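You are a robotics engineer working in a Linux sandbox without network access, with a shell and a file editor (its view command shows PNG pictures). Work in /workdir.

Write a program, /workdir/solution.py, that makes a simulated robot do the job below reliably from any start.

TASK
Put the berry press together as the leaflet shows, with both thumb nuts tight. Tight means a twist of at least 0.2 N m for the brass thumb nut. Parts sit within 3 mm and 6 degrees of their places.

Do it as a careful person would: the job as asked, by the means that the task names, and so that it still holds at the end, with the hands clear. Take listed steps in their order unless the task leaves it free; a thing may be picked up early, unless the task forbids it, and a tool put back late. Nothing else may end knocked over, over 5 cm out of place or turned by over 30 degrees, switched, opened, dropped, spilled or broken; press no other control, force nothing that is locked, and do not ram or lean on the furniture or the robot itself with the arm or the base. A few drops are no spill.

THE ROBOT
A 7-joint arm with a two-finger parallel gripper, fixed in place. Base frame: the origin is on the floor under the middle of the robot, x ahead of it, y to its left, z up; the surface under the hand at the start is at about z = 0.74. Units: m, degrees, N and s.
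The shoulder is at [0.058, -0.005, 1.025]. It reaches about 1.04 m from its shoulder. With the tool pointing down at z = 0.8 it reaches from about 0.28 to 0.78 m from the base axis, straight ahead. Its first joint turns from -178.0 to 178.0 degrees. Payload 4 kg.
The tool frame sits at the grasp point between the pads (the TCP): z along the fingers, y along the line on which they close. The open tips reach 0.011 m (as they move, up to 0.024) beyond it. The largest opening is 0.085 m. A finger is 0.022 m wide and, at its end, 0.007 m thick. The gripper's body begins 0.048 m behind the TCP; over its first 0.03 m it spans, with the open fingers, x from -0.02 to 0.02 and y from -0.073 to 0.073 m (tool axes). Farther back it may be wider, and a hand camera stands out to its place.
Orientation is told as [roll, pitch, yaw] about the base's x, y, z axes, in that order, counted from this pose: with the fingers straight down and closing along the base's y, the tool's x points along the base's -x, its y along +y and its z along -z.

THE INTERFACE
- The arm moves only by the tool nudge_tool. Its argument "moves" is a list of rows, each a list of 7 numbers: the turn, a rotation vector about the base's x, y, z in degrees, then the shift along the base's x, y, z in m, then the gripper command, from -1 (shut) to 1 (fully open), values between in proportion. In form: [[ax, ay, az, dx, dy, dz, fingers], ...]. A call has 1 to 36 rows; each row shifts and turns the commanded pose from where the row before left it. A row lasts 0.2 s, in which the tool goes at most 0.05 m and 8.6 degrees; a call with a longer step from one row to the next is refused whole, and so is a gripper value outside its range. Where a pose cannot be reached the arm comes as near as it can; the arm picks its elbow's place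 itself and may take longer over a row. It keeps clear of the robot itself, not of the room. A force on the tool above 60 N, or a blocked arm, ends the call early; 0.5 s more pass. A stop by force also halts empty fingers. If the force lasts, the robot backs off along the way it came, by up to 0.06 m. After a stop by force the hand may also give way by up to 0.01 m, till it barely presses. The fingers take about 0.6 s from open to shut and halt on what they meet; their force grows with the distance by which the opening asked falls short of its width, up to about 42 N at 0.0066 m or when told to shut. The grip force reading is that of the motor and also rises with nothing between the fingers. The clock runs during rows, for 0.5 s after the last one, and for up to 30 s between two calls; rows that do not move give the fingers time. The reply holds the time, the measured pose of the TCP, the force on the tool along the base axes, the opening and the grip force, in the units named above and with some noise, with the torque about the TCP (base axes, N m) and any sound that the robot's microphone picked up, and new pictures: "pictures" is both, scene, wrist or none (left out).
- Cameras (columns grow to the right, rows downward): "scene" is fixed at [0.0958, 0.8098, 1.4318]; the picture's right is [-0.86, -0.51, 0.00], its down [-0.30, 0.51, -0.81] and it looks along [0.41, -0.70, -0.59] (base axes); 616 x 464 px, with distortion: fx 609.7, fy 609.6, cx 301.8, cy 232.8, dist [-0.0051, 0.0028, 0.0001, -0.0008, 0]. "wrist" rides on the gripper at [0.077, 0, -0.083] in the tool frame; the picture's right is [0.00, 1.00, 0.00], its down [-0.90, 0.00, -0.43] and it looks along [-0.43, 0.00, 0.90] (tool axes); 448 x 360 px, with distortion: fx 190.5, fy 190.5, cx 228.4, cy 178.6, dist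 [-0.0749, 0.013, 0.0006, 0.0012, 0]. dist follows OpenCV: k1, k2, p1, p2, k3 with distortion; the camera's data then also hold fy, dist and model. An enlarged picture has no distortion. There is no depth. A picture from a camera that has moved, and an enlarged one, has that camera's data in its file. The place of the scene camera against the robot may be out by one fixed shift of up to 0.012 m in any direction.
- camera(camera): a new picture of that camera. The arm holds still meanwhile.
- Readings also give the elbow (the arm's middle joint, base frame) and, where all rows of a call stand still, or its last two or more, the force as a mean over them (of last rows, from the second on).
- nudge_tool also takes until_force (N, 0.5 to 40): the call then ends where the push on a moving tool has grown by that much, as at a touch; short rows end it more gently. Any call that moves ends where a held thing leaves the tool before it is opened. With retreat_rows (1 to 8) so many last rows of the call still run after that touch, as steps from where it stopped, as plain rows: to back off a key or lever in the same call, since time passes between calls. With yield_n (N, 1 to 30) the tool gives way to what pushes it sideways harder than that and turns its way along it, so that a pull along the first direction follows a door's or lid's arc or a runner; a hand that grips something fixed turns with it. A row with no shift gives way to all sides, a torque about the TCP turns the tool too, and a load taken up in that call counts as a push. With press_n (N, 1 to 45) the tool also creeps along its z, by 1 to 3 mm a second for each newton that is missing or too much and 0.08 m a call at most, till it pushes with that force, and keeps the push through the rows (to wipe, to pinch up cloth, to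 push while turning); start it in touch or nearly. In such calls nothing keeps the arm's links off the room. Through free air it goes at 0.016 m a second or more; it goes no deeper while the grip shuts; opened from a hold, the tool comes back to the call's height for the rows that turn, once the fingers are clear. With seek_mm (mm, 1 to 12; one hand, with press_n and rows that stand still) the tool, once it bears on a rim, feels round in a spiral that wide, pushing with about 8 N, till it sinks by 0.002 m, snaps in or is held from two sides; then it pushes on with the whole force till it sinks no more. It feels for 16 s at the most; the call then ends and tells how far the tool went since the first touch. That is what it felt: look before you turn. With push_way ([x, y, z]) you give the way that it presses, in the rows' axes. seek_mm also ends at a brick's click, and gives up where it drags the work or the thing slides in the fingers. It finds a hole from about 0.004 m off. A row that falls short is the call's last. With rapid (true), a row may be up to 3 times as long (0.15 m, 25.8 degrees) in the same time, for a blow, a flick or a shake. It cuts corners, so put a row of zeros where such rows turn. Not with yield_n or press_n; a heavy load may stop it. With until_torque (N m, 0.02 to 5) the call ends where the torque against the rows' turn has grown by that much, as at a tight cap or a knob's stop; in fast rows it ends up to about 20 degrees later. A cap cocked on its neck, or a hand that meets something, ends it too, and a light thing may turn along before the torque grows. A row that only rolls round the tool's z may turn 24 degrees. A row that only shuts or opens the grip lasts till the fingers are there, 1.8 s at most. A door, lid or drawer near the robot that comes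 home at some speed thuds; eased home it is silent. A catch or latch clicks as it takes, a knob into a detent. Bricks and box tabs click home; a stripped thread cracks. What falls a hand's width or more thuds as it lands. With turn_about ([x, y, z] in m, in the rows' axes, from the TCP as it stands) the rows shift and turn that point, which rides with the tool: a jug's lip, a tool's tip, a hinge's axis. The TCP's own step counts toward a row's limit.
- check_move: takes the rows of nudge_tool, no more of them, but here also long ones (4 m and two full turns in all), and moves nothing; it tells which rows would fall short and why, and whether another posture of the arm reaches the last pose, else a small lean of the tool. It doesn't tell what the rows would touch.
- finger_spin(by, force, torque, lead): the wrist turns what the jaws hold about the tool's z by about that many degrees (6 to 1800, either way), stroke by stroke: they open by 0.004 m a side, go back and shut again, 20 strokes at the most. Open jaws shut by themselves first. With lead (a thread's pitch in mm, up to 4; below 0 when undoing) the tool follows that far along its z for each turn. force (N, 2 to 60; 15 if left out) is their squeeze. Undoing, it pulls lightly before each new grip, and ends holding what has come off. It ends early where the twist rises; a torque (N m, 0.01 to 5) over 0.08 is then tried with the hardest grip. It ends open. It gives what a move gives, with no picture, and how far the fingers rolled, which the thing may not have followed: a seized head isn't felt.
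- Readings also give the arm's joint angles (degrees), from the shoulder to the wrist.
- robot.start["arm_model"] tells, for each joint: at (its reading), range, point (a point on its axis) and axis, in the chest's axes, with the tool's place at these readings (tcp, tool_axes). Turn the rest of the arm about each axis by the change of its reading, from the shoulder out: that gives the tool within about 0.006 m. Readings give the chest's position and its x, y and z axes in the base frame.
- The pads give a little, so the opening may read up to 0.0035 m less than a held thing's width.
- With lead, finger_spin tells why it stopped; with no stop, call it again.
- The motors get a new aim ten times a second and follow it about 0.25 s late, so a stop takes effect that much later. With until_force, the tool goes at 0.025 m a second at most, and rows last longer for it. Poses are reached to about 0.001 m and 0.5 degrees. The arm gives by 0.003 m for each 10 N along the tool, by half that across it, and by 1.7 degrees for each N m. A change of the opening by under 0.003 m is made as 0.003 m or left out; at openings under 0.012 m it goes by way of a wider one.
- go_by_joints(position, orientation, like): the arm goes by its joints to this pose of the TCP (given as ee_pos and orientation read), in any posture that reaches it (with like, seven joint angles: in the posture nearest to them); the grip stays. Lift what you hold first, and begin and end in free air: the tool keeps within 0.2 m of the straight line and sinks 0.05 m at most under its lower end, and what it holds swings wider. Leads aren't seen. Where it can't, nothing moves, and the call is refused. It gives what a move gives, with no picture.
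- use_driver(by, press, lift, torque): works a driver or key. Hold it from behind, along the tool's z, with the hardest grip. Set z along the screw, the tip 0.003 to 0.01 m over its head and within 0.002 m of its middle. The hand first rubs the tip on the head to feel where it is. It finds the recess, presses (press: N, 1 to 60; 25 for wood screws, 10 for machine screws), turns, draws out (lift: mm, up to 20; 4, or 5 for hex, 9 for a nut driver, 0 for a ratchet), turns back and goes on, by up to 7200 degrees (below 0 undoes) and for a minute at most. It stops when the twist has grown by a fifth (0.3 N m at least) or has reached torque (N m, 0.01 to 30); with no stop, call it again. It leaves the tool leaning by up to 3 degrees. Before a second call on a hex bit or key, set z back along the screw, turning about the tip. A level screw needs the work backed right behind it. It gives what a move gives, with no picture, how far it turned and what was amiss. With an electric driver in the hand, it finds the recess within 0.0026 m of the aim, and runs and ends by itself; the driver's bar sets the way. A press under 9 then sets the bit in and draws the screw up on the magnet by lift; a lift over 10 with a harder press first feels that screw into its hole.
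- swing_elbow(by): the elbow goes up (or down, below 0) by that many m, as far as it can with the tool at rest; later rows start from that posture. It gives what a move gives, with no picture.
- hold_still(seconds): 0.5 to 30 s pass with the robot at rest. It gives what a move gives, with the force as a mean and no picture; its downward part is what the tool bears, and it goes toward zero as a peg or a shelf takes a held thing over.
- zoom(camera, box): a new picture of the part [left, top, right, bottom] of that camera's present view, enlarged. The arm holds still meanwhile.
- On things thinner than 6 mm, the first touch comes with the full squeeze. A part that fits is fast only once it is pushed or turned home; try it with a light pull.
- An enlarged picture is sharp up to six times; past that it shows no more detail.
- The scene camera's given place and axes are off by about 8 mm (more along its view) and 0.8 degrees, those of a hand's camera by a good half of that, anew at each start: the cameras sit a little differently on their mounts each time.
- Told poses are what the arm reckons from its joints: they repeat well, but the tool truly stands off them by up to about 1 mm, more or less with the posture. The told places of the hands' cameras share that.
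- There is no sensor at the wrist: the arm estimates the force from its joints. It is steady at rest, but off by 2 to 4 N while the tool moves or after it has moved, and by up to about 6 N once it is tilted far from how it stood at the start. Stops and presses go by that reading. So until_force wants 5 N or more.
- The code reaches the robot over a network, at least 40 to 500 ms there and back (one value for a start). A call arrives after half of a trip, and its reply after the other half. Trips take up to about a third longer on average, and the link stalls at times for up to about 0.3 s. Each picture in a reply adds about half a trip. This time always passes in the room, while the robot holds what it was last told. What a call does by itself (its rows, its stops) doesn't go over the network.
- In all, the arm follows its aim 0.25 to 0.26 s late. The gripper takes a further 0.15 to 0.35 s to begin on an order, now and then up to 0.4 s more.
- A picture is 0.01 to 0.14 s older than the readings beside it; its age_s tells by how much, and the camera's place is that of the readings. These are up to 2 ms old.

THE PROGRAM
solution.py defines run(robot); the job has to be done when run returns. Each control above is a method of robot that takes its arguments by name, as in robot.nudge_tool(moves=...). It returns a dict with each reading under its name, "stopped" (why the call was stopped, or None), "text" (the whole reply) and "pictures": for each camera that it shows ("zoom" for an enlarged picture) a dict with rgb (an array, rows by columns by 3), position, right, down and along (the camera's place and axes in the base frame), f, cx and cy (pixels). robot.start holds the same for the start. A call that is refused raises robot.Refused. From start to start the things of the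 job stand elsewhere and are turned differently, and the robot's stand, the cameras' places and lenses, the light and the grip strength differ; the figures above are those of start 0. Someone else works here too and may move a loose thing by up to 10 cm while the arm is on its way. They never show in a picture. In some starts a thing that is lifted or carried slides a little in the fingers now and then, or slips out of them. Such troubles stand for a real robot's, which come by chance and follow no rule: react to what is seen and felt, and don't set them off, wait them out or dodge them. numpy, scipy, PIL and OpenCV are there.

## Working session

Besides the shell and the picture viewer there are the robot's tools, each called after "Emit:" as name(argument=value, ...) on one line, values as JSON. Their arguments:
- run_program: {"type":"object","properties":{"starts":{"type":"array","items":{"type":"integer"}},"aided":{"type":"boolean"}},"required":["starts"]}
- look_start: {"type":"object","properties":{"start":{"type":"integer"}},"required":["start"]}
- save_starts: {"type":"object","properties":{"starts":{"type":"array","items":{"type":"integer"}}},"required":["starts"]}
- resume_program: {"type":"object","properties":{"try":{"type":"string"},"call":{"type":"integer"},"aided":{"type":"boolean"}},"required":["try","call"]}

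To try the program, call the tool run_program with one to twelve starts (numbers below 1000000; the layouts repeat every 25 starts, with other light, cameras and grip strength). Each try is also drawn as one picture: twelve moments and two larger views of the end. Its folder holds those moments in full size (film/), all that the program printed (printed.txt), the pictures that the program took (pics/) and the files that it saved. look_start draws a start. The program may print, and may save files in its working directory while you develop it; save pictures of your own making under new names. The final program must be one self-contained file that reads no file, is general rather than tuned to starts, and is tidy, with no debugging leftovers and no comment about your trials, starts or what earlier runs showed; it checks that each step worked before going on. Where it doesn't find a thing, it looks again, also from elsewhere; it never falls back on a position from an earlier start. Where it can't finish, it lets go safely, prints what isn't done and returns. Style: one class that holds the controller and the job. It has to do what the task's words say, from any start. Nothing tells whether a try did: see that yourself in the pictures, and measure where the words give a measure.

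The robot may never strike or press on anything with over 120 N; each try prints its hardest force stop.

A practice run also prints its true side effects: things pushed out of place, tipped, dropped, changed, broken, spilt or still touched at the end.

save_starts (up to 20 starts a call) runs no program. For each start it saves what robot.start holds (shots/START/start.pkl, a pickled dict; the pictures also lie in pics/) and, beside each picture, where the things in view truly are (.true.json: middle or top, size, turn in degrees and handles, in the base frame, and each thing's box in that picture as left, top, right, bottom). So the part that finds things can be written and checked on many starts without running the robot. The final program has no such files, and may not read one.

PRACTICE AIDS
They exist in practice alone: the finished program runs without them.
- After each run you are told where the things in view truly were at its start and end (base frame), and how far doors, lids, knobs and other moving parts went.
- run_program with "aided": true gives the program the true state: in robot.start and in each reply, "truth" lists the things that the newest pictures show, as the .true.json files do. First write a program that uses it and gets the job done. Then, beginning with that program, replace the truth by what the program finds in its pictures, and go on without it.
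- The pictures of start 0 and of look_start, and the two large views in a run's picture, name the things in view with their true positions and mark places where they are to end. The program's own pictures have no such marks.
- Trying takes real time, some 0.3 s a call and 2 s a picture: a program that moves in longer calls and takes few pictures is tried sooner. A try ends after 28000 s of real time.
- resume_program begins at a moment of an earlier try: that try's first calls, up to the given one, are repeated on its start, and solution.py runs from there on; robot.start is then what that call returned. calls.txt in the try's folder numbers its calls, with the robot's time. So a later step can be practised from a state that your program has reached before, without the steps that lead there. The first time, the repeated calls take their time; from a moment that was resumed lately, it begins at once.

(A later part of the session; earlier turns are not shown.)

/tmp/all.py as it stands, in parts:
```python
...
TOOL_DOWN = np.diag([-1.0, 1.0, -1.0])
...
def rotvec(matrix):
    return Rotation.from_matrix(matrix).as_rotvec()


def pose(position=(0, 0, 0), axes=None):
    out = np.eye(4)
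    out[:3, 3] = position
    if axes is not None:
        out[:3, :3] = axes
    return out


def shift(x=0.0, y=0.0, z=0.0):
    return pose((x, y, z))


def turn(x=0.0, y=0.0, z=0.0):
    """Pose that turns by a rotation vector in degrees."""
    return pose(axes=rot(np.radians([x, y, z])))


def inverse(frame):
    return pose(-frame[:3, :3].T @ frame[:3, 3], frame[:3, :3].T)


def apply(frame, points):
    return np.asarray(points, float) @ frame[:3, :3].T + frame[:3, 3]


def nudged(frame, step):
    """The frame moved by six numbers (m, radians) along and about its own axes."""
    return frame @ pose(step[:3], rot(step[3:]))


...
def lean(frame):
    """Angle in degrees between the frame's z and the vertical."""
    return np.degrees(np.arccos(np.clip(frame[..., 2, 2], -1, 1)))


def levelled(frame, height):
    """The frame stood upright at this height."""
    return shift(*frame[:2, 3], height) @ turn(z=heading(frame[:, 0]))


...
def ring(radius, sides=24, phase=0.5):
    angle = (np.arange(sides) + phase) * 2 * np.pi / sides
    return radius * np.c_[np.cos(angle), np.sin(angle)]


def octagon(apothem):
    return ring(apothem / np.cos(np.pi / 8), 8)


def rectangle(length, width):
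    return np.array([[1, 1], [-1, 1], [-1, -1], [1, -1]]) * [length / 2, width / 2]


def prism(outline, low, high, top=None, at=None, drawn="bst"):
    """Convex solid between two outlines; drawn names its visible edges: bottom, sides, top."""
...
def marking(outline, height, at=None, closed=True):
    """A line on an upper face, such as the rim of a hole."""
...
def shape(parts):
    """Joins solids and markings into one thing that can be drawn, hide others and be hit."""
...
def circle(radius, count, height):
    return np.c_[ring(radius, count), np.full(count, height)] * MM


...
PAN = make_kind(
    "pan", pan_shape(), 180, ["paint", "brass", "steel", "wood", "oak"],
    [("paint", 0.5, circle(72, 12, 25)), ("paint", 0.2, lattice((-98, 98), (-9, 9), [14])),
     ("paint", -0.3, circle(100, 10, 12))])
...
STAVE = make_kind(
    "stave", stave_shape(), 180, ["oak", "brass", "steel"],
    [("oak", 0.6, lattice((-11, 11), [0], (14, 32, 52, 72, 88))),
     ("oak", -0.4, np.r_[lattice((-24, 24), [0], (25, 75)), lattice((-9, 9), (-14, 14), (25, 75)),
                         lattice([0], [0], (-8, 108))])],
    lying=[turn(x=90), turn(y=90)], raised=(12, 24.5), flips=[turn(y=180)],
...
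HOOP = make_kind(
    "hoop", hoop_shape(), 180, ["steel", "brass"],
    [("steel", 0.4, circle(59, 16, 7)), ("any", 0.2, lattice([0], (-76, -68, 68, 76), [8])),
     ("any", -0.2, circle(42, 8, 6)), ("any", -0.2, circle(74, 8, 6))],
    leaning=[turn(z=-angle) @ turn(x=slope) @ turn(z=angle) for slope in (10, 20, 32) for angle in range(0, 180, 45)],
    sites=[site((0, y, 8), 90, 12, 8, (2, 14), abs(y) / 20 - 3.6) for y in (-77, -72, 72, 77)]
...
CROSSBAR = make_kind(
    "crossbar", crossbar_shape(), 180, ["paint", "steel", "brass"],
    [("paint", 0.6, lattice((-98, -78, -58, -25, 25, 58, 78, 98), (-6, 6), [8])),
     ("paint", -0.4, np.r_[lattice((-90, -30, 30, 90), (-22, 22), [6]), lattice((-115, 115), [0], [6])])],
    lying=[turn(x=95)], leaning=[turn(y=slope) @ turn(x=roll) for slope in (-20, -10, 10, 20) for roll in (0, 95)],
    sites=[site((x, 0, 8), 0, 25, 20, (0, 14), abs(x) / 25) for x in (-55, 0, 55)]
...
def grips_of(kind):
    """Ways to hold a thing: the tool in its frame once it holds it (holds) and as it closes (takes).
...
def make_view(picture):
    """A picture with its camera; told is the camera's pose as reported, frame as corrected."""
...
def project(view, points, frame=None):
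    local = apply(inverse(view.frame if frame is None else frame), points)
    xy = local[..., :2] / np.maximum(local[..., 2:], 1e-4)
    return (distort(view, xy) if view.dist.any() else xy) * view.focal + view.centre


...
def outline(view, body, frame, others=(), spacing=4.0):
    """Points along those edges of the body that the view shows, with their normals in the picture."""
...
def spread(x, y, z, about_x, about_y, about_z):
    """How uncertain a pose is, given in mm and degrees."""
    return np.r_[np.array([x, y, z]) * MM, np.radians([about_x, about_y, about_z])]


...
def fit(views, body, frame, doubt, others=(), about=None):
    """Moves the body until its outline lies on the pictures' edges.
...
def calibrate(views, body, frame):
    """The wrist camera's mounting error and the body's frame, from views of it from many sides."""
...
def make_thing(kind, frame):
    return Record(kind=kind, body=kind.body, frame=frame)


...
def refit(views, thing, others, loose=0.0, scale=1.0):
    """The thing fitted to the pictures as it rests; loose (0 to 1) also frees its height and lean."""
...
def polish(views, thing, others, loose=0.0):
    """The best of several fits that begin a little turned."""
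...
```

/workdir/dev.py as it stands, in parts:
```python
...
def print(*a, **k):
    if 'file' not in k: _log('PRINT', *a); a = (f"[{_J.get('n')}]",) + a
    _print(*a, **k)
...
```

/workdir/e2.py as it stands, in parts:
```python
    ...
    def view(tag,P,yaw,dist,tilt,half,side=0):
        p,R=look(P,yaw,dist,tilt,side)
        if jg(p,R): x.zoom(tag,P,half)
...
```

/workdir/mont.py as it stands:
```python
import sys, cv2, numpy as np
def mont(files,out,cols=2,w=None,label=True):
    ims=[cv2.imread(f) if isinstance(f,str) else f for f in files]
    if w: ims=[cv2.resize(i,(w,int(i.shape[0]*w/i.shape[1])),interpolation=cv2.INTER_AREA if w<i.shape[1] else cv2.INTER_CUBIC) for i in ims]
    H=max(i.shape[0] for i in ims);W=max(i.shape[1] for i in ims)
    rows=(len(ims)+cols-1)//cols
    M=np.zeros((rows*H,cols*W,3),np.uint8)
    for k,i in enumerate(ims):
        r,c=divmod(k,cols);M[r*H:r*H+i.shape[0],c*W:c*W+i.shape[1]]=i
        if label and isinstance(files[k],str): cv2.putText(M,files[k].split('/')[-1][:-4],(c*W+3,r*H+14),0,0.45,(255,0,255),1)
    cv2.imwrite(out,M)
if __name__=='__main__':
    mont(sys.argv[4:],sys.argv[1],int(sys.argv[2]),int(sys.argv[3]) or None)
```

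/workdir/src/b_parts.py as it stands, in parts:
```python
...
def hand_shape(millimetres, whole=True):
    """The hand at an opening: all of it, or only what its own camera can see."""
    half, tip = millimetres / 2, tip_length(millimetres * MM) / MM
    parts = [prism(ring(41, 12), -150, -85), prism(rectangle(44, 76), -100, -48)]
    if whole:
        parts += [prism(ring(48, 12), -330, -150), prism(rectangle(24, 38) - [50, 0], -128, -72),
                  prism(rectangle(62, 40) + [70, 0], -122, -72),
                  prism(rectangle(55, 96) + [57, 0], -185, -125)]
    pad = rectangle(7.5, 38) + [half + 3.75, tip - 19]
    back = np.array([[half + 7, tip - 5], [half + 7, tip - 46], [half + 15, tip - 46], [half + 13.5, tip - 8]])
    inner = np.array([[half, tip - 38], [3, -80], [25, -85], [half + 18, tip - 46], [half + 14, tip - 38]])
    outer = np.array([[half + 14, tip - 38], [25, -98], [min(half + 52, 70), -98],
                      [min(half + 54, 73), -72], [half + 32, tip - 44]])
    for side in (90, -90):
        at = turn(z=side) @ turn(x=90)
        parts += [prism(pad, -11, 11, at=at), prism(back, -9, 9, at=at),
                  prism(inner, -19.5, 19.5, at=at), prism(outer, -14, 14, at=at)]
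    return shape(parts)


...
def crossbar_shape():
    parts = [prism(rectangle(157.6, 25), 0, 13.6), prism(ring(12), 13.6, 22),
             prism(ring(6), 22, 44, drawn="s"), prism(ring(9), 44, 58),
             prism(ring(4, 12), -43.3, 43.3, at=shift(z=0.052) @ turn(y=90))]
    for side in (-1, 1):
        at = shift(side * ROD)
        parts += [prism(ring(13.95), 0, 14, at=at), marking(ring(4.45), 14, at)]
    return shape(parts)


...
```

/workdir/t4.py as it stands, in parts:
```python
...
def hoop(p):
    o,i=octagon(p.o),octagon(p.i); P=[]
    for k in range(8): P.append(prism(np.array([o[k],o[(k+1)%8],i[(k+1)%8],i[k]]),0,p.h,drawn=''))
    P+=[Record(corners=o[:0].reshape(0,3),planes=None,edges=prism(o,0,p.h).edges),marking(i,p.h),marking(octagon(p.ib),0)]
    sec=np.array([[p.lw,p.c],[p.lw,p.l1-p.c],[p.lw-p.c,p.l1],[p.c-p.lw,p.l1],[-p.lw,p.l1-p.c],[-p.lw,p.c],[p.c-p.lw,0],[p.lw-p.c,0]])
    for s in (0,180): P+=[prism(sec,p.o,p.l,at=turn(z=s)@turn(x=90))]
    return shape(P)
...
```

```bash
cd /workdir && cat > rp.py <<'E'
import json,glob,os,re,pickle,sys
import numpy as np, cv2
exec(open('/tmp/clean.py').read()) if os.path.exists('/tmp/clean.py') else None
def views_of(run):
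    calls=[l.split() for l in open(f'{run}/calls.txt')]
    ns=[int(c[0]) for c in calls if c[-1] in('camera','zoom')]
    fs=sorted([f for f in glob.glob(f'{run}/pics/*.png') if not os.path.basename(f).startswith('000')],key=lambda f:int(os.path.basename(f).split('_')[0]))
    return dict(zip(ns,fs))
def load(f,opening,lens=None):
    d=json.load(open(f[:-4]+'.json')); d['rgb']=cv2.imread(f)[...,::-1].copy()
    v=make_view(d); v.opening=opening
    w=make_view({**d})
    return v
def ov(view,items,s=2):
    im=cv2.resize(view.rgb[...,::-1],None,fx=s,fy=s,interpolation=cv2.INTER_CUBIC)
    ts=[Record(body=b,frame=f) for b,f in items]
    for i,t in enumerate(ts):
        for p in outline(view,t.body,t.frame,[o for o in ts if o is not t],3.0).pixels:
            cv2.circle(im,tuple(int(round(v*16)) for v in (p+.5)*s-.5),12,[(0,255,0),(255,255,0)][i%2],-1,cv2.LINE_AA,4)
    return im
def fmt(f): return f"({f[0,3]*1000:.1f},{f[1,3]*1000:.1f},{f[2,3]*1000:.1f} r{np.degrees(rotvec(f[:3,:3])).round(1).tolist()})"
E
cat src/[a-h]*.py > /tmp/clean.py; cat build.sh; cat > t9.py <<'E'
exec(open('rp.py').read())
run='runs/016_start1'; V=views_of(run); ns=sorted(V)
print(ns[:18], V[247], V[215])
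for n in (ns[0],ns[11],247):
    print(json.load(open(V[n][:-4]+'.json')))
E
python t9.py; head -3 runs/016_start1/log.txt | cut -c1-200
```

```text
#!/bin/bash
# build.sh [dev]
cd /workdir
python - "$@" <<'PY'
import glob,sys
out=''
for f in sorted(glob.glob('src/*.py')):
    s=open(f).read()
    out+= s if (not out or s.startswith('\n')) else '\n\n'+s
if len(sys.argv)>1: out+='\n\n'+open(sys.argv[1]+'.py').read()
open('solution.py','w').write(out)
PY
[2, 4, 6, 8, 10, 12, 14, 16, 18, 20, 23, 25, 27, 29, 31, 33, 34, 39] runs/016_start1/pics/282_zoom.png runs/016_start1/pics/248_zoom.png
{'position': [-0.0897, -0.6719, 1.1395], 'right': [-0.9756, 0.2193, 0.0015], 'down': [0.2098, 0.9313, 0.2977], 'along': [0.064, 0.2908, -0.9546], 'f': 190.5, 'cx': 228.4, 'cy': 178.6, 'fy': 190.5, 'dist': [-0.0749, 0.013, 0.0006, 0.0012, 0], 'model': 'radial', 'age_s': 0.039}
{'position': [0.2905, -0.5386, 1.0522], 'right': [-0.8614, 0.4205, -0.2851], 'down': [0.1267, 0.7212, 0.681], 'along': [0.4919, 0.5504, -0.6745], 'f': 499.5, 'cx': 293.4, 'cy': 478.5, 'age_s': 0.048}
{'position': [0.3817, -0.5542, 1.0411], 'right': [-0.6509, 0.7591, -0.0042], 'down': [0.685, 0.5896, 0.428], 'along': [0.3274, 0.2757, -0.9037], 'f': 171.4, 'cx': 226.8, 'cy': 181.3, 'age_s': 0.031}
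[31 t=43] survey 16 lens [0.2 2.1 4.5] table 0.7398 pan[439, -506, 824]L0/0.46 lea[671, -702, 869]L0/0.58 sta[586, -261, 752]L0/0.55 plu[410, -265, 790]L0/0.58 cro[359, -823, 769]L0/0.55 hoo[223, -688
[31 t=43] take stave (661.7,-287.6,739.2 r[0.0, -0.0, 108.6]) w34 tilt0 roll-0 q7 44 gap9 hold [ 0.  0. 85.]
[36 t=70]    seen (-0.6,1.3,0.7 r[-0.0, 0.0, -0.4]) score 0.72 width 34.0 F 23.0
```

```bash
cd /workdir && cat >> rp.py <<'E'
def setup(run,s,pan):
    st=pickle.load(open(f'shots/{s}/start.pkl','rb'))
    tool=pose(st["ee_pos"],Rotation.from_euler("xyz",st["orientation"],degrees=True).as_matrix()@TOOL_DOWN)
    mount=inverse(tool)@make_view(st['pictures']['wrist']).told
    V=views_of(run); ns=sorted(V)
    def get(n,opening,lens=None):
        v=load(V[n],opening); v.tool=v.told@inverse(mount)
        if lens is not None: v.frame=nudged(v.told,lens)
        return v
    vs=[get(n,85) for n in ns[:15]]
    f=polish(vs[:10],make_thing(PAN,pan),[]).frame
    c=calibrate(vs[10:]+vs[:10],PAN.body,f)
    return get,c
E
cat > t9.py <<'E'
exec(open('rp.py').read())
get,c=setup('runs/016_start1',1,shift(.439,-.506,.74)@turn(z=-139))
print(c.lens_error[:3]*1000,np.degrees(c.lens_error[3:]),c.count,fmt(c.frame))
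ims=[]
for n,tilt,h in ((247,0,[0,0,27]),(215,30,[13,0,31]),(256,0,[0,0,27])):
    v=get(n,26,c.lens_error)
    g=grips_of(CROSSBAR)
    ks=[k for k in range(len(g.holds)) if np.abs(g.holds[k][:3,3]*1000-h).max()<.6 and abs(180-lean(g.holds[k])-tilt)<1]
    ks=[k for k in ks if lean(v.tool@inverse(g.holds[k]))<10]
    f0=v.tool@inverse(g.holds[ks[0]])
    best=None
    for d in ((2,.4,1.5,.6,3,.6),(6,.4,4.5,.6,9,.6),(3,.4,4,.6,2,.6),(3,.4,5,.6,.3,.6)):
        r=fit([v],CROSSBAR.body,f0,spread(*d),[],v.tool@shift(z=.012))
        print(n,d,fmt(inverse(f0)@r.frame),round(r.score,3))
    ims.append(ov(v,[(CROSSBAR.body,r.frame)]))
cv2.imwrite('/tmp/m.jpg',np.hstack([cv2.resize(i,None,fx=.9,fy=.9)[:,300:-300] for i in ims]))
E
python t9.py
```

```text
[0.02722081 2.25004445 4.57229112] [-0.29949274  0.16822466 -0.15608249] 15 (438.9,-506.2,739.9 r[0.0, -0.0, -139.3])
247 (2, 0.4, 1.5, 0.6, 3, 0.6) (-1.0,0.8,-0.8 r[-0.3, -1.9, -0.0]) 0.521
247 (6, 0.4, 4.5, 0.6, 9, 0.6) (-1.0,0.8,-0.3 r[-0.2, -2.3, 0.0]) 0.523
247 (3, 0.4, 4, 0.6, 2, 0.6) (-1.0,0.8,-0.8 r[-0.2, -1.8, -0.0]) 0.517
247 (3, 0.4, 5, 0.6, 0.3, 0.6) (-1.5,0.6,-4.2 r[-0.4, -0.0, -0.1]) 0.523
215 (2, 0.4, 1.5, 0.6, 3, 0.6) (-0.1,0.7,-0.7 r[-0.6, -4.3, -0.2]) 0.497
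215 (6, 0.4, 4.5, 0.6, 9, 0.6) (-1.2,1.0,-2.4 r[1.4, -4.1, -0.1]) 0.484
215 (3, 0.4, 4, 0.6, 2, 0.6) (-1.2,1.0,-2.8 r[1.4, -3.8, -0.1]) 0.481
215 (3, 0.4, 5, 0.6, 0.3, 0.6) (-2.9,0.4,-10.0 r[0.8, -0.1, -0.4]) 0.396
256 (2, 0.4, 1.5, 0.6, 3, 0.6) (-0.6,0.6,-0.4 r[-0.6, -3.9, 0.1]) 0.502
256 (6, 0.4, 4.5, 0.6, 9, 0.6) (-1.0,0.6,-4.4 r[-0.6, -2.0, 0.1]) 0.52
256 (3, 0.4, 4, 0.6, 2, 0.6) (-1.1,0.5,-4.3 r[-0.7, -2.0, 0.1]) 0.531
256 (3, 0.4, 5, 0.6, 0.3, 0.6) (-0.7,0.5,-5.5 r[-0.7, -0.1, 0.0]) 0.475
```

View /tmp/m.jpg

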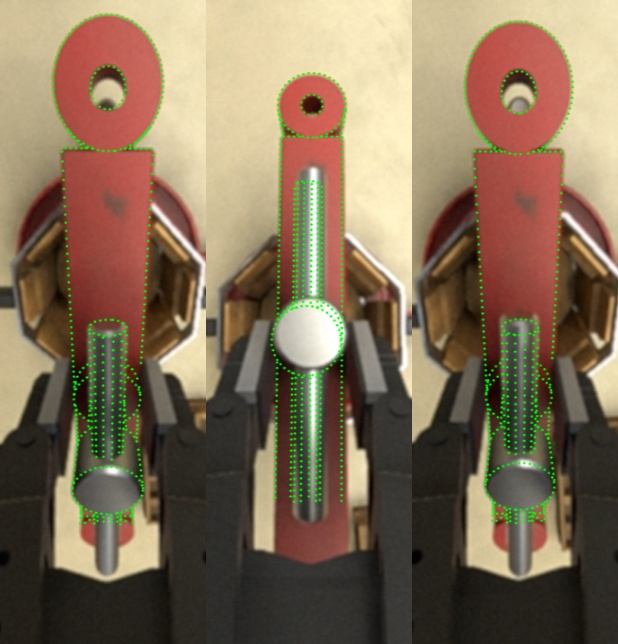

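```bash
cd /workdir && cat > ed.py <<'E'
def sub(f,a,b):
    f='src/'+f; s=open(f).read(); assert s.count(a)==1,(f,a,s.count(a)); open(f,'w').write(s.replace(a,b))
E
python - <<'E'
from ed import sub
sub('b_parts.py','prism(rectangle(44, 76), -100, -48)]','prism(rectangle(44, 76), -100, -48 if whole else -54)]')
sub('b_parts.py','prism(ring(4, 12), -43.3','prism(ring(4), -43.3')
E
cat src/[a-h]*.py > /tmp/clean.py; sed -i 's/(3,.4,5,.6,.3,.6))/(3,.4,5,.6,.3,.6),(3,.4,4,.6,3,.6))/' t9.py; python t9.py
```

```text
[0.02722081 2.25004445 4.57229112] [-0.29949274  0.16822466 -0.15608249] 15 (438.9,-506.2,739.9 r[0.0, -0.0, -139.3])
247 (2, 0.4, 1.5, 0.6, 3, 0.6) (-1.0,0.8,-1.0 r[-0.2, -1.7, -0.0]) 0.5
247 (6, 0.4, 4.5, 0.6, 9, 0.6) (-1.5,0.7,-4.4 r[-0.2, 0.0, -0.1]) 0.562
247 (3, 0.4, 4, 0.6, 2, 0.6) (-1.5,0.7,-4.4 r[-0.2, 0.0, -0.1]) 0.56
247 (3, 0.4, 5, 0.6, 0.3, 0.6) (-1.5,0.7,-4.3 r[-0.2, 0.0, -0.1]) 0.56
247 (3, 0.4, 4, 0.6, 3, 0.6) (-1.5,0.7,-4.4 r[-0.2, 0.0, -0.1]) 0.56
215 (2, 0.4, 1.5, 0.6, 3, 0.6) (-0.5,0.9,-1.7 r[0.3, -3.9, -0.0]) 0.576
215 (6, 0.4, 4.5, 0.6, 9, 0.6) (-1.5,0.9,-4.3 r[0.4, -3.2, -0.1]) 0.597
215 (3, 0.4, 4, 0.6, 2, 0.6) (-1.7,0.9,-4.5 r[0.4, -3.1, -0.1]) 0.605
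215 (3, 0.4, 5, 0.6, 0.3, 0.6) (-3.7,0.2,-10.6 r[-0.2, -0.4, -0.4]) 0.446
215 (3, 0.4, 4, 0.6, 3, 0.6) (-1.5,0.9,-4.4 r[0.4, -3.1, -0.1]) 0.597
256 (2, 0.4, 1.5, 0.6, 3, 0.6) (-0.6,0.8,-0.7 r[-0.4, -3.7, 0.2]) 0.495
256 (6, 0.4, 4.5, 0.6, 9, 0.6) (-1.1,0.6,-4.4 r[-0.5, -1.9, 0.2]) 0.561
256 (3, 0.4, 4, 0.6, 2, 0.6) (-1.1,0.6,-4.4 r[-0.5, -1.9, 0.2]) 0.56
256 (3, 0.4, 5, 0.6, 0.3, 0.6) (-0.7,0.6,-5.5 r[-0.5, -0.1, 0.1]) 0.494
256 (3, 0.4, 4, 0.6, 3, 0.6) (-1.1,0.6,-4.4 r[-0.5, -1.9, 0.2]) 0.56
```

View /tmp/m.jpg

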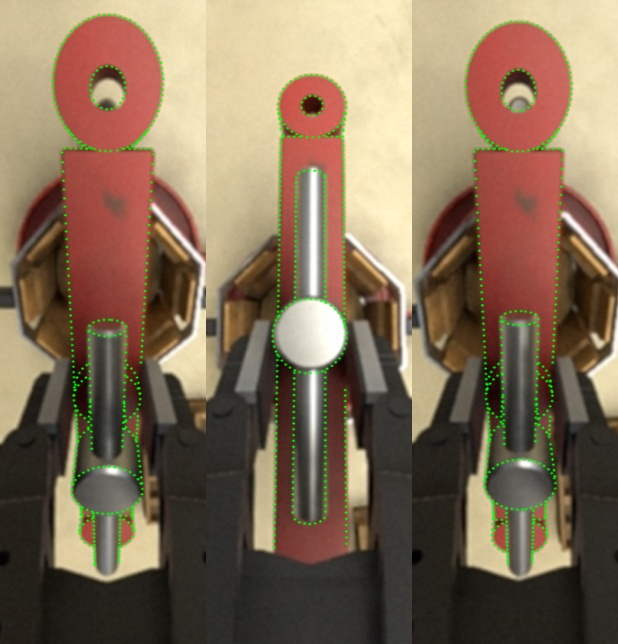

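```bash
cd /workdir && for s in 1 2 3; do sed -n '/take hoop/,/confirm hoop/p' runs/016_start$s/log.txt | cut -c1-130 | grep -v press; done; f=""; for s in 1 2 3; do n=$(sed -n '/take hoop/,/confirm hoop/p' runs/016_start$s/log.txt | grep load | tail -1 | sed 's/\[\([0-9]*\) .*/\1/'); c=$(grep "confirm hoop" runs/016_start$s/log.txt | sed 's/\[\([0-9]*\) .*/\1/'); f="$f runs/016_start$s/o${n}_seat.jpg runs/016_start$s/o${c}_confirm.jpg"; done; python mont.py /tmp/m.jpg 2 700 $f
```

```text
[174 t=311] take hoop (223.3,-687.6,739.5 r[-0.0, -0.0, 126.7]) w12 tilt0 roll-0 q7 -72 gap9 hold [  0. -72.  27.]
[179 t=319]    seen (0.4,0.7,1.7 r[-0.0, 0.0, -0.1]) score 0.60 width 12.1 F 22.3
[179 t=319] insert (0.0,0.0,96.0 r[0.0, 0.0, 180.0])
[181 t=326]    load (-0.5,0.5,0.5 r[0.0, 0.1, 0.1]) 0.63 
[183 t=327]    load (-0.5,0.3,-0.2 r[-0.1, 0.1, 0.1]) 0.63 
[184 t=329]    at (-0.1,0.3,25.5 r[-0.0, 0.0, -0.1]) F [-1.5, 0.2, -0.7]
[185 t=329]    at (0.2,-0.0,21.6 r[-0.0, 0.0, -0.2]) F [-1.9, 0.6, -1.3]
[186 t=331]    at (-0.4,-0.3,14.8 r[-0.2, 0.0, 0.3]) F [-1.1, 0.8, -0.1]
[187 t=332]    at (-0.6,-0.4,4.1 r[-0.2, 0.0, 0.3]) F [-1.7, -0.6, -2.4]
[188 t=333]    at (-0.7,0.7,1.5 r[0.1, 0.0, 0.4]) F [-1.8, 1.9, 3.5]
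[191 t=337] confirm hoop (0.6,0.1,1.2 r[0.2, -0.0, 0.2]) 0.67
[182 t=367] take hoop (457.1,-262.3,739.4 r[0.0, -0.0, 152.2]) w12 tilt0 roll0 q7 -76 gap9 hold [ 0. 72. 27.]
[187 t=376]    seen (0.6,1.1,0.9 r[-0.1, 0.0, -0.3]) score 0.54 width 12.0 F 28.7
[187 t=376] insert (0.0,0.0,96.0 r[0.0, 0.0, 0.0])
[189 t=384]    load (-0.6,-2.0,-6.6 r[3.5, 0.0, 0.1]) 0.68 
[191 t=386]    load (-0.2,-0.6,-0.8 r[0.1, -0.0, -0.1]) 0.68 
[192 t=387]    at (-0.4,0.4,25.4 r[0.1, 0.0, -0.1]) F [1.0, 0.9, -1.4]
[193 t=388]    at (-0.2,-0.0,21.6 r[-0.0, 0.0, -0.1]) F [1.6, 1.2, -0.3]
[194 t=389]    at (0.3,-0.3,14.0 r[-0.0, 0.1, -0.1]) F [1.1, 1.9, -1.3]
[195 t=391]    at (0.0,-0.1,4.5 r[-0.0, 0.0, -0.1]) F [0.4, 0.5, -1.1]
[196 t=392]    at (0.1,0.0,-2.0 r[0.1, 0.0, -0.1]) F [0.1, 0.0, -1.2]
[199 t=395] confirm hoop (0.7,2.2,0.2 r[-0.5, 0.1, 0.4]) 0.65
[177 t=316] take hoop (422.3,-318.0,740.1 r[0.0, -0.0, 19.8]) w12 tilt0 roll-0 q7 -25 gap9 hold [  0. -72.  27.]
[182 t=326]    seen (-0.6,-0.8,0.9 r[0.1, -0.0, 0.1]) score 0.64 width 12.1 F 26.9
[182 t=326] insert (0.0,0.0,96.0 r[0.0, 0.0, 0.0])
[184 t=332]    load (0.2,1.3,-6.7 r[-3.5, 0.0, 0.0]) 0.66 
[186 t=334]    load (0.1,0.5,-0.4 r[0.1, 0.0, -0.1]) 0.67 
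[187 t=335]    at (0.3,-0.3,25.8 r[0.2, -0.1, -0.2]) F [0.7, 1.7, -0.4]
[188 t=336]    at (-0.3,0.6,21.6 r[0.0, -0.1, 0.3]) F [0.9, 1.2, 0.0]
[189 t=337]    at (0.0,-0.1,13.7 r[-0.2, 0.0, -0.2]) F [1.1, 1.7, 0.0]
[190 t=338]    at (0.6,-0.2,4.0 r[-0.2, 0.0, -0.2]) F [1.6, 1.3, 0.1]
[191 t=340]    at (0.5,0.4,-2.5 r[-0.2, 0.0, -0.2]) F [2.2, 1.6, -0.9]
[194 t=342] confirm hoop (0.2,-1.5,0.1 r[0.4, 0.1, -0.1]) 0.60
```

View /tmp/m.jpg

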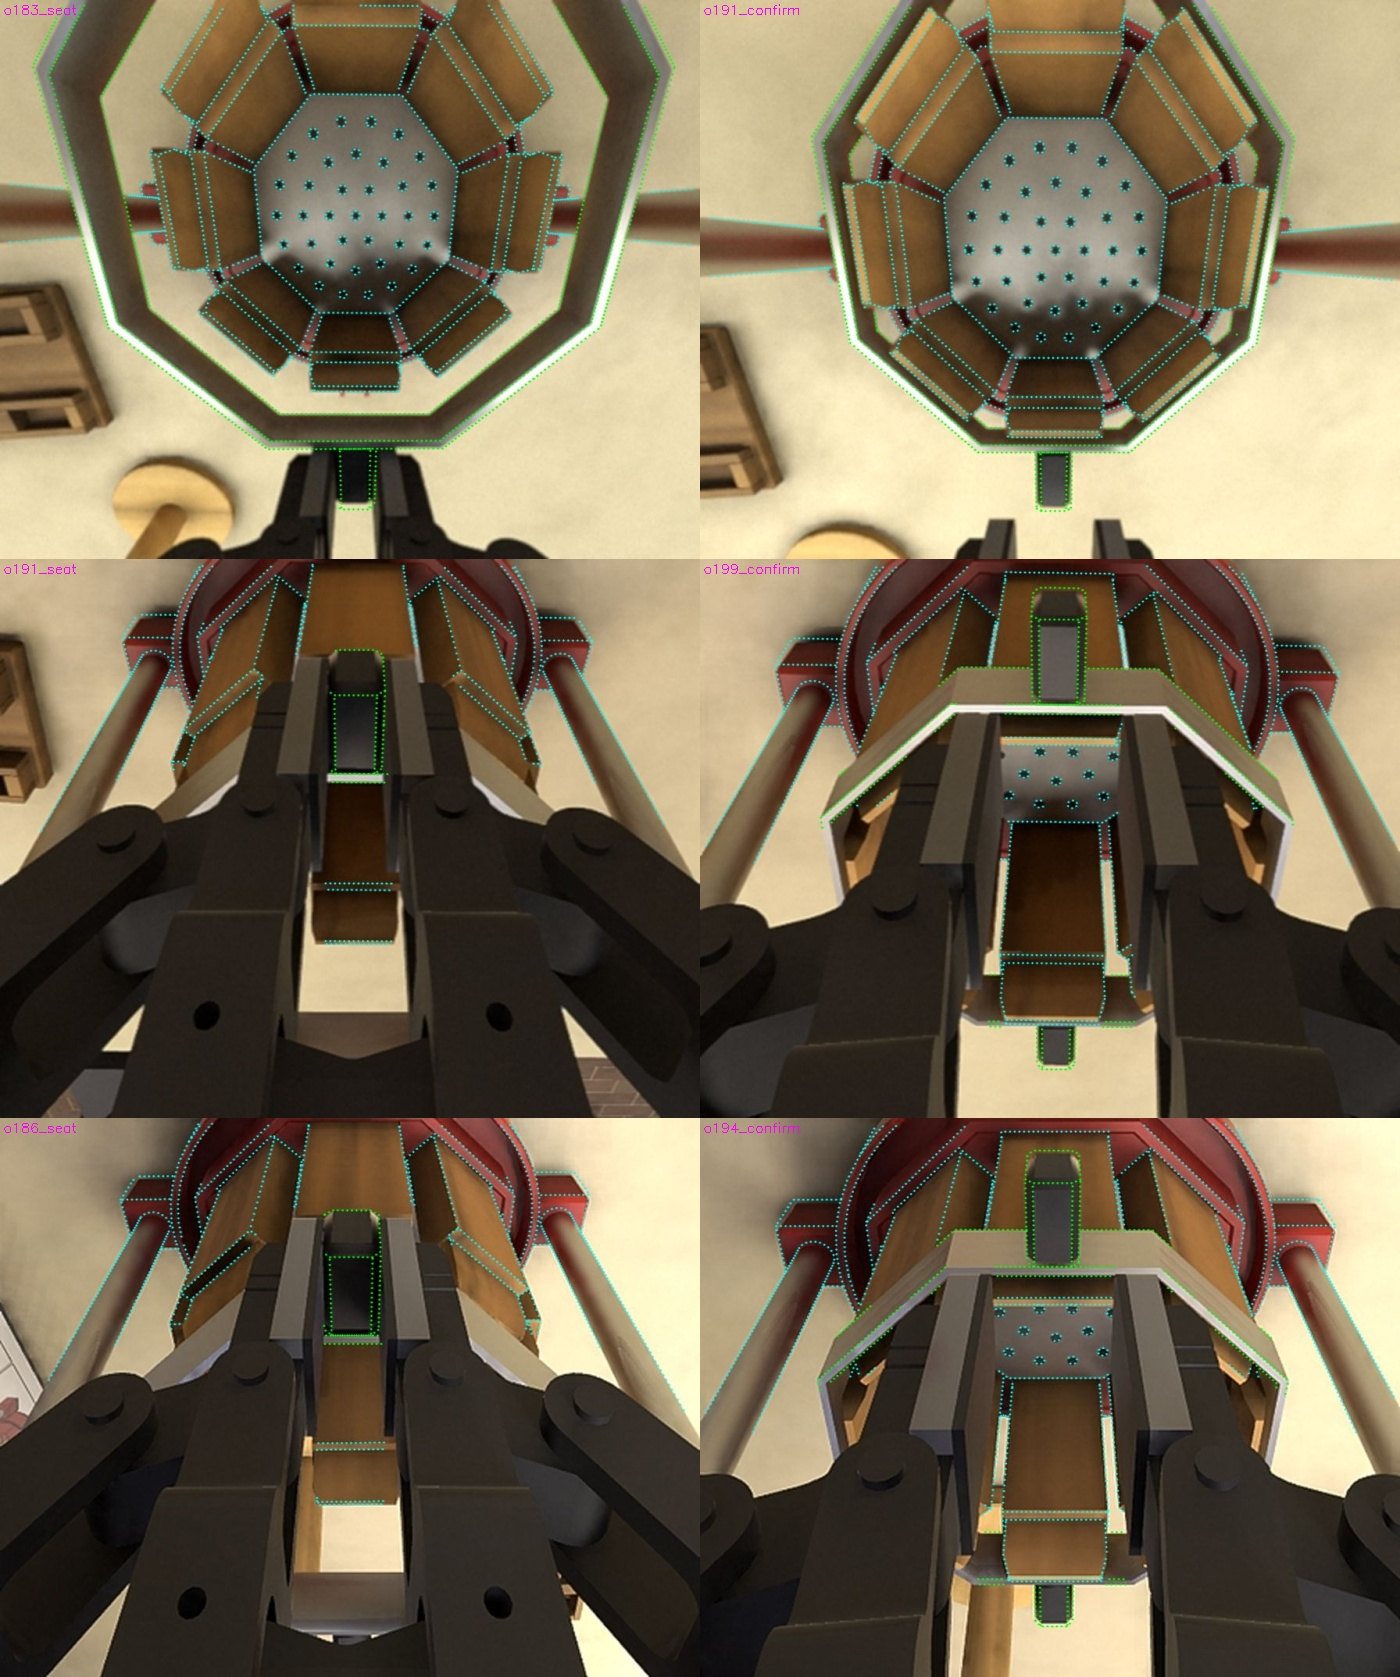

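```bash
cd /workdir && cat > t10.py <<'E'
exec(open('rp.py').read())
from scipy.optimize import minimize
data=[]
for s,pan,ns in ((1,(.439,-.506,-139),(178,191)),(2,(.614,-.029,-89),(186,199)),(3,(.68,-.116,-4),(181,194))):
    run=f'runs/016_start{s}'
    get,c=setup(run,s,shift(*pan[:2],.74)@turn(z=pan[2])); V=views_of(run)
    take={1:(.2233,-.6876,126.7),2:(.4571,-.2623,152.2),3:(.4223,-.318,19.8)}[s]
    n=max(k for k in V if k<=ns[0])
    v=get(n,30,c.lens_error)
    r=polish([v],make_thing(HOOP,shift(*take[:2],c.frame[2,3])@turn(z=take[2])),[])
    print(s,n,fmt(r.frame),r.score)
    data.append((v,r.frame))
    v=get(ns[1],20,c.lens_error)
    f=c.frame if s!=3 else shift(.646,-.114,c.frame[2,3])@turn(z=-5)
    f=fit([v],PAN.body,f,spread(2,2,.1,.05,.05,1)).frame
    r=refit([v],make_thing(HOOP,f@shift(z=.096)),[],0,.3); print(fmt(inverse(f)@r.frame),r.score)
    data.append((v,f@shift(z=.096)))
pickle.dump(data,open('/tmp/hoop.pkl','wb'))
ims=[]
for v,f in data:
    im=ov(v,[(HOOP.body,f)],6); raw=cv2.resize(v.rgb[...,::-1],None,fx=6,fy=6,interpolation=cv2.INTER_CUBIC)
    raw=(255*(raw/255.)**.6).astype(np.uint8)
    ps=project(v,apply(f,[[0,.072,.008],[0,-.072,.008]])); d=np.linalg.norm(apply(f,[[0,.072,.008],[0,-.072,.008]])-v.tool[:3,3],axis=1)
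    p=(ps[np.argmin(d)]*6).astype(int); x,y=max(p[0]-130,0),max(p[1]-170,0)
    ims.append(np.vstack([im[y:y+340,x:x+260],raw[y:y+340,x:x+260]]))
cv2.imwrite('/tmp/m.jpg',np.hstack(ims))
E
python t10.py
```

```text
1 177 (222.6,-687.7,741.2 r[-0.0, -0.0, 126.6]) 0.6106603655390612
(-0.7,-0.2,96.6 r[-0.0, 0.0, 0.1]) 0.4839667013024717
2 185 (456.0,-263.1,740.6 r[-0.0, -0.1, 152.0]) 0.5449185976777517
(0.8,2.4,96.1 r[-0.0, 0.0, 0.3]) 0.6142351963641655
3 180 (422.0,-319.1,741.0 r[0.1, 0.0, 19.9]) 0.634271481829334
(0.4,-1.6,96.0 r[0.0, -0.0, -0.0]) 0.5713507388833805
```

View /tmp/m.jpg

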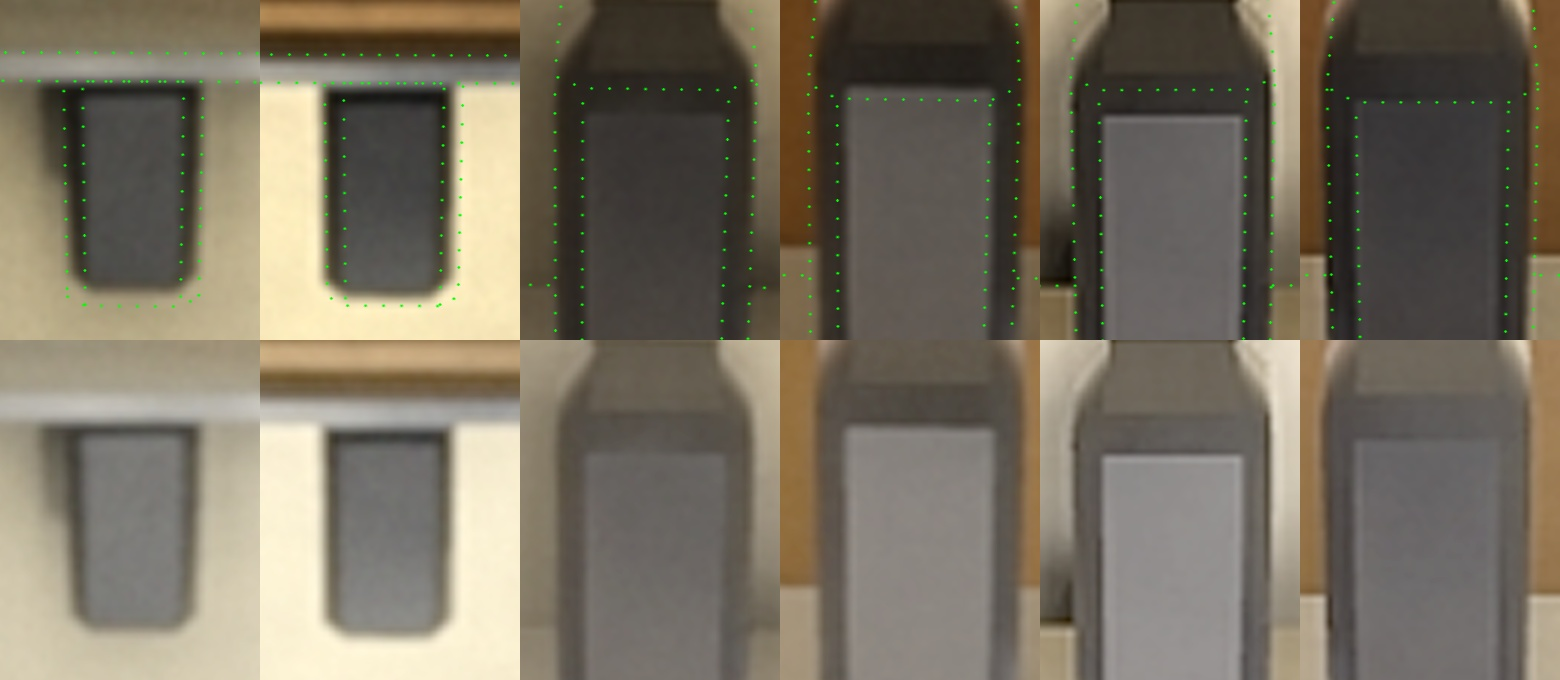

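```bash
cd /workdir && cat > t11.py <<'E'
exec(open('rp.py').read())
data=pickle.load(open('/tmp/hoop.pkl','rb'))
def mk(o,i,h,e,c,lo):
    outer, inner = octagon(o), octagon(i)
    parts = [prism(np.array([outer[k - 1], outer[k], inner[k], inner[k - 1]]), 0, h, drawn="") for k in range(8)]
    parts += [marking(edge, height) for edge in (outer, inner) for height in (0, h)]
    lug = np.array([[6, lo+c], [6, h-lo-c], [6-c, h-lo], [c-6, h-lo], [-6, h-lo-c], [-6, lo+c], [c-6, lo], [6-c, lo]])
    end = np.clip(lug,[c-6,lo+c],[6-c,h-lo-c])
    for side in (0,180):
        at=turn(z=side) @ turn(x=90)
        parts+=[prism(lug,o,e-c,at=at,drawn='st'),prism(lug,e-c,e,end,at=at,drawn='st')]
    return shape(parts)
zs=[.7398,None,.7395,None,.7402,None]
fr=[levelled(f,z) if z else f for (v,f),z in zip(data,zs)]
def sc(p,show=False):
    b=mk(*p); t=[]
    for (v,_),f,z in zip(data,fr,zs):
        r=fit([v],b,f,spread(1,1,.05 if z else .2,.02,.02,.5),[] if z else [make_thing(STAVE,f@shift(z=-.096)@s) for s in STAVE.seats])
        t.append(r.score)
        if show: print(fmt(inverse(f)@r.frame),round(r.score,3))
    return np.mean(t)
p=np.array([59.5,56.9,16,81.5,1.7,0]); best=sc(p,True); print(best)
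for step in (.6,.3,.15):
  for rep in range(2):
    for k in range(6):
        for d in (step,-step):
            q=p.copy(); q[k]+=d; s=sc(q)
            if s>best: p,best=q,s; break
  print(p,best)
sc(p,True)
E
timeout 550 python t11.py
```

```text
(0.7,-0.2,0.0 r[-0.0, -0.0, -0.1]) 0.366
(-0.7,-0.1,0.7 r[-0.0, 0.0, 0.1]) 0.643
(0.0,-0.4,0.0 r[-0.0, -0.0, 0.0]) 0.479
(0.8,2.4,0.0 r[-0.0, 0.0, 0.3]) 0.657
(-0.0,0.4,0.0 r[0.0, -0.0, 0.0]) 0.541
(0.4,-1.8,0.1 r[0.0, -0.0, -0.0]) 0.626
0.5519190405889791
[59.5 57.5 16.6 82.1  1.7  0.6] 0.6412415278596236
[59.8 57.5 16.  82.1  1.7  0.3] 0.670293453735316
[59.8  57.5  16.15 82.1   1.85  0.15] 0.6776214890467429
(0.0,-0.0,0.0 r[-0.0, -0.0, 0.0]) 0.648
(-0.7,-0.1,-0.1 r[-0.0, -0.0, 0.2]) 0.722
(0.0,-0.8,0.0 r[-0.0, -0.0, 0.0]) 0.592
(0.8,1.9,-0.1 r[-0.0, 0.0, 0.3]) 0.721
(-0.0,0.7,0.0 r[0.0, -0.0, -0.0]) 0.692
(0.4,-1.3,-0.0 r[0.0, 0.0, -0.0]) 0.69
```

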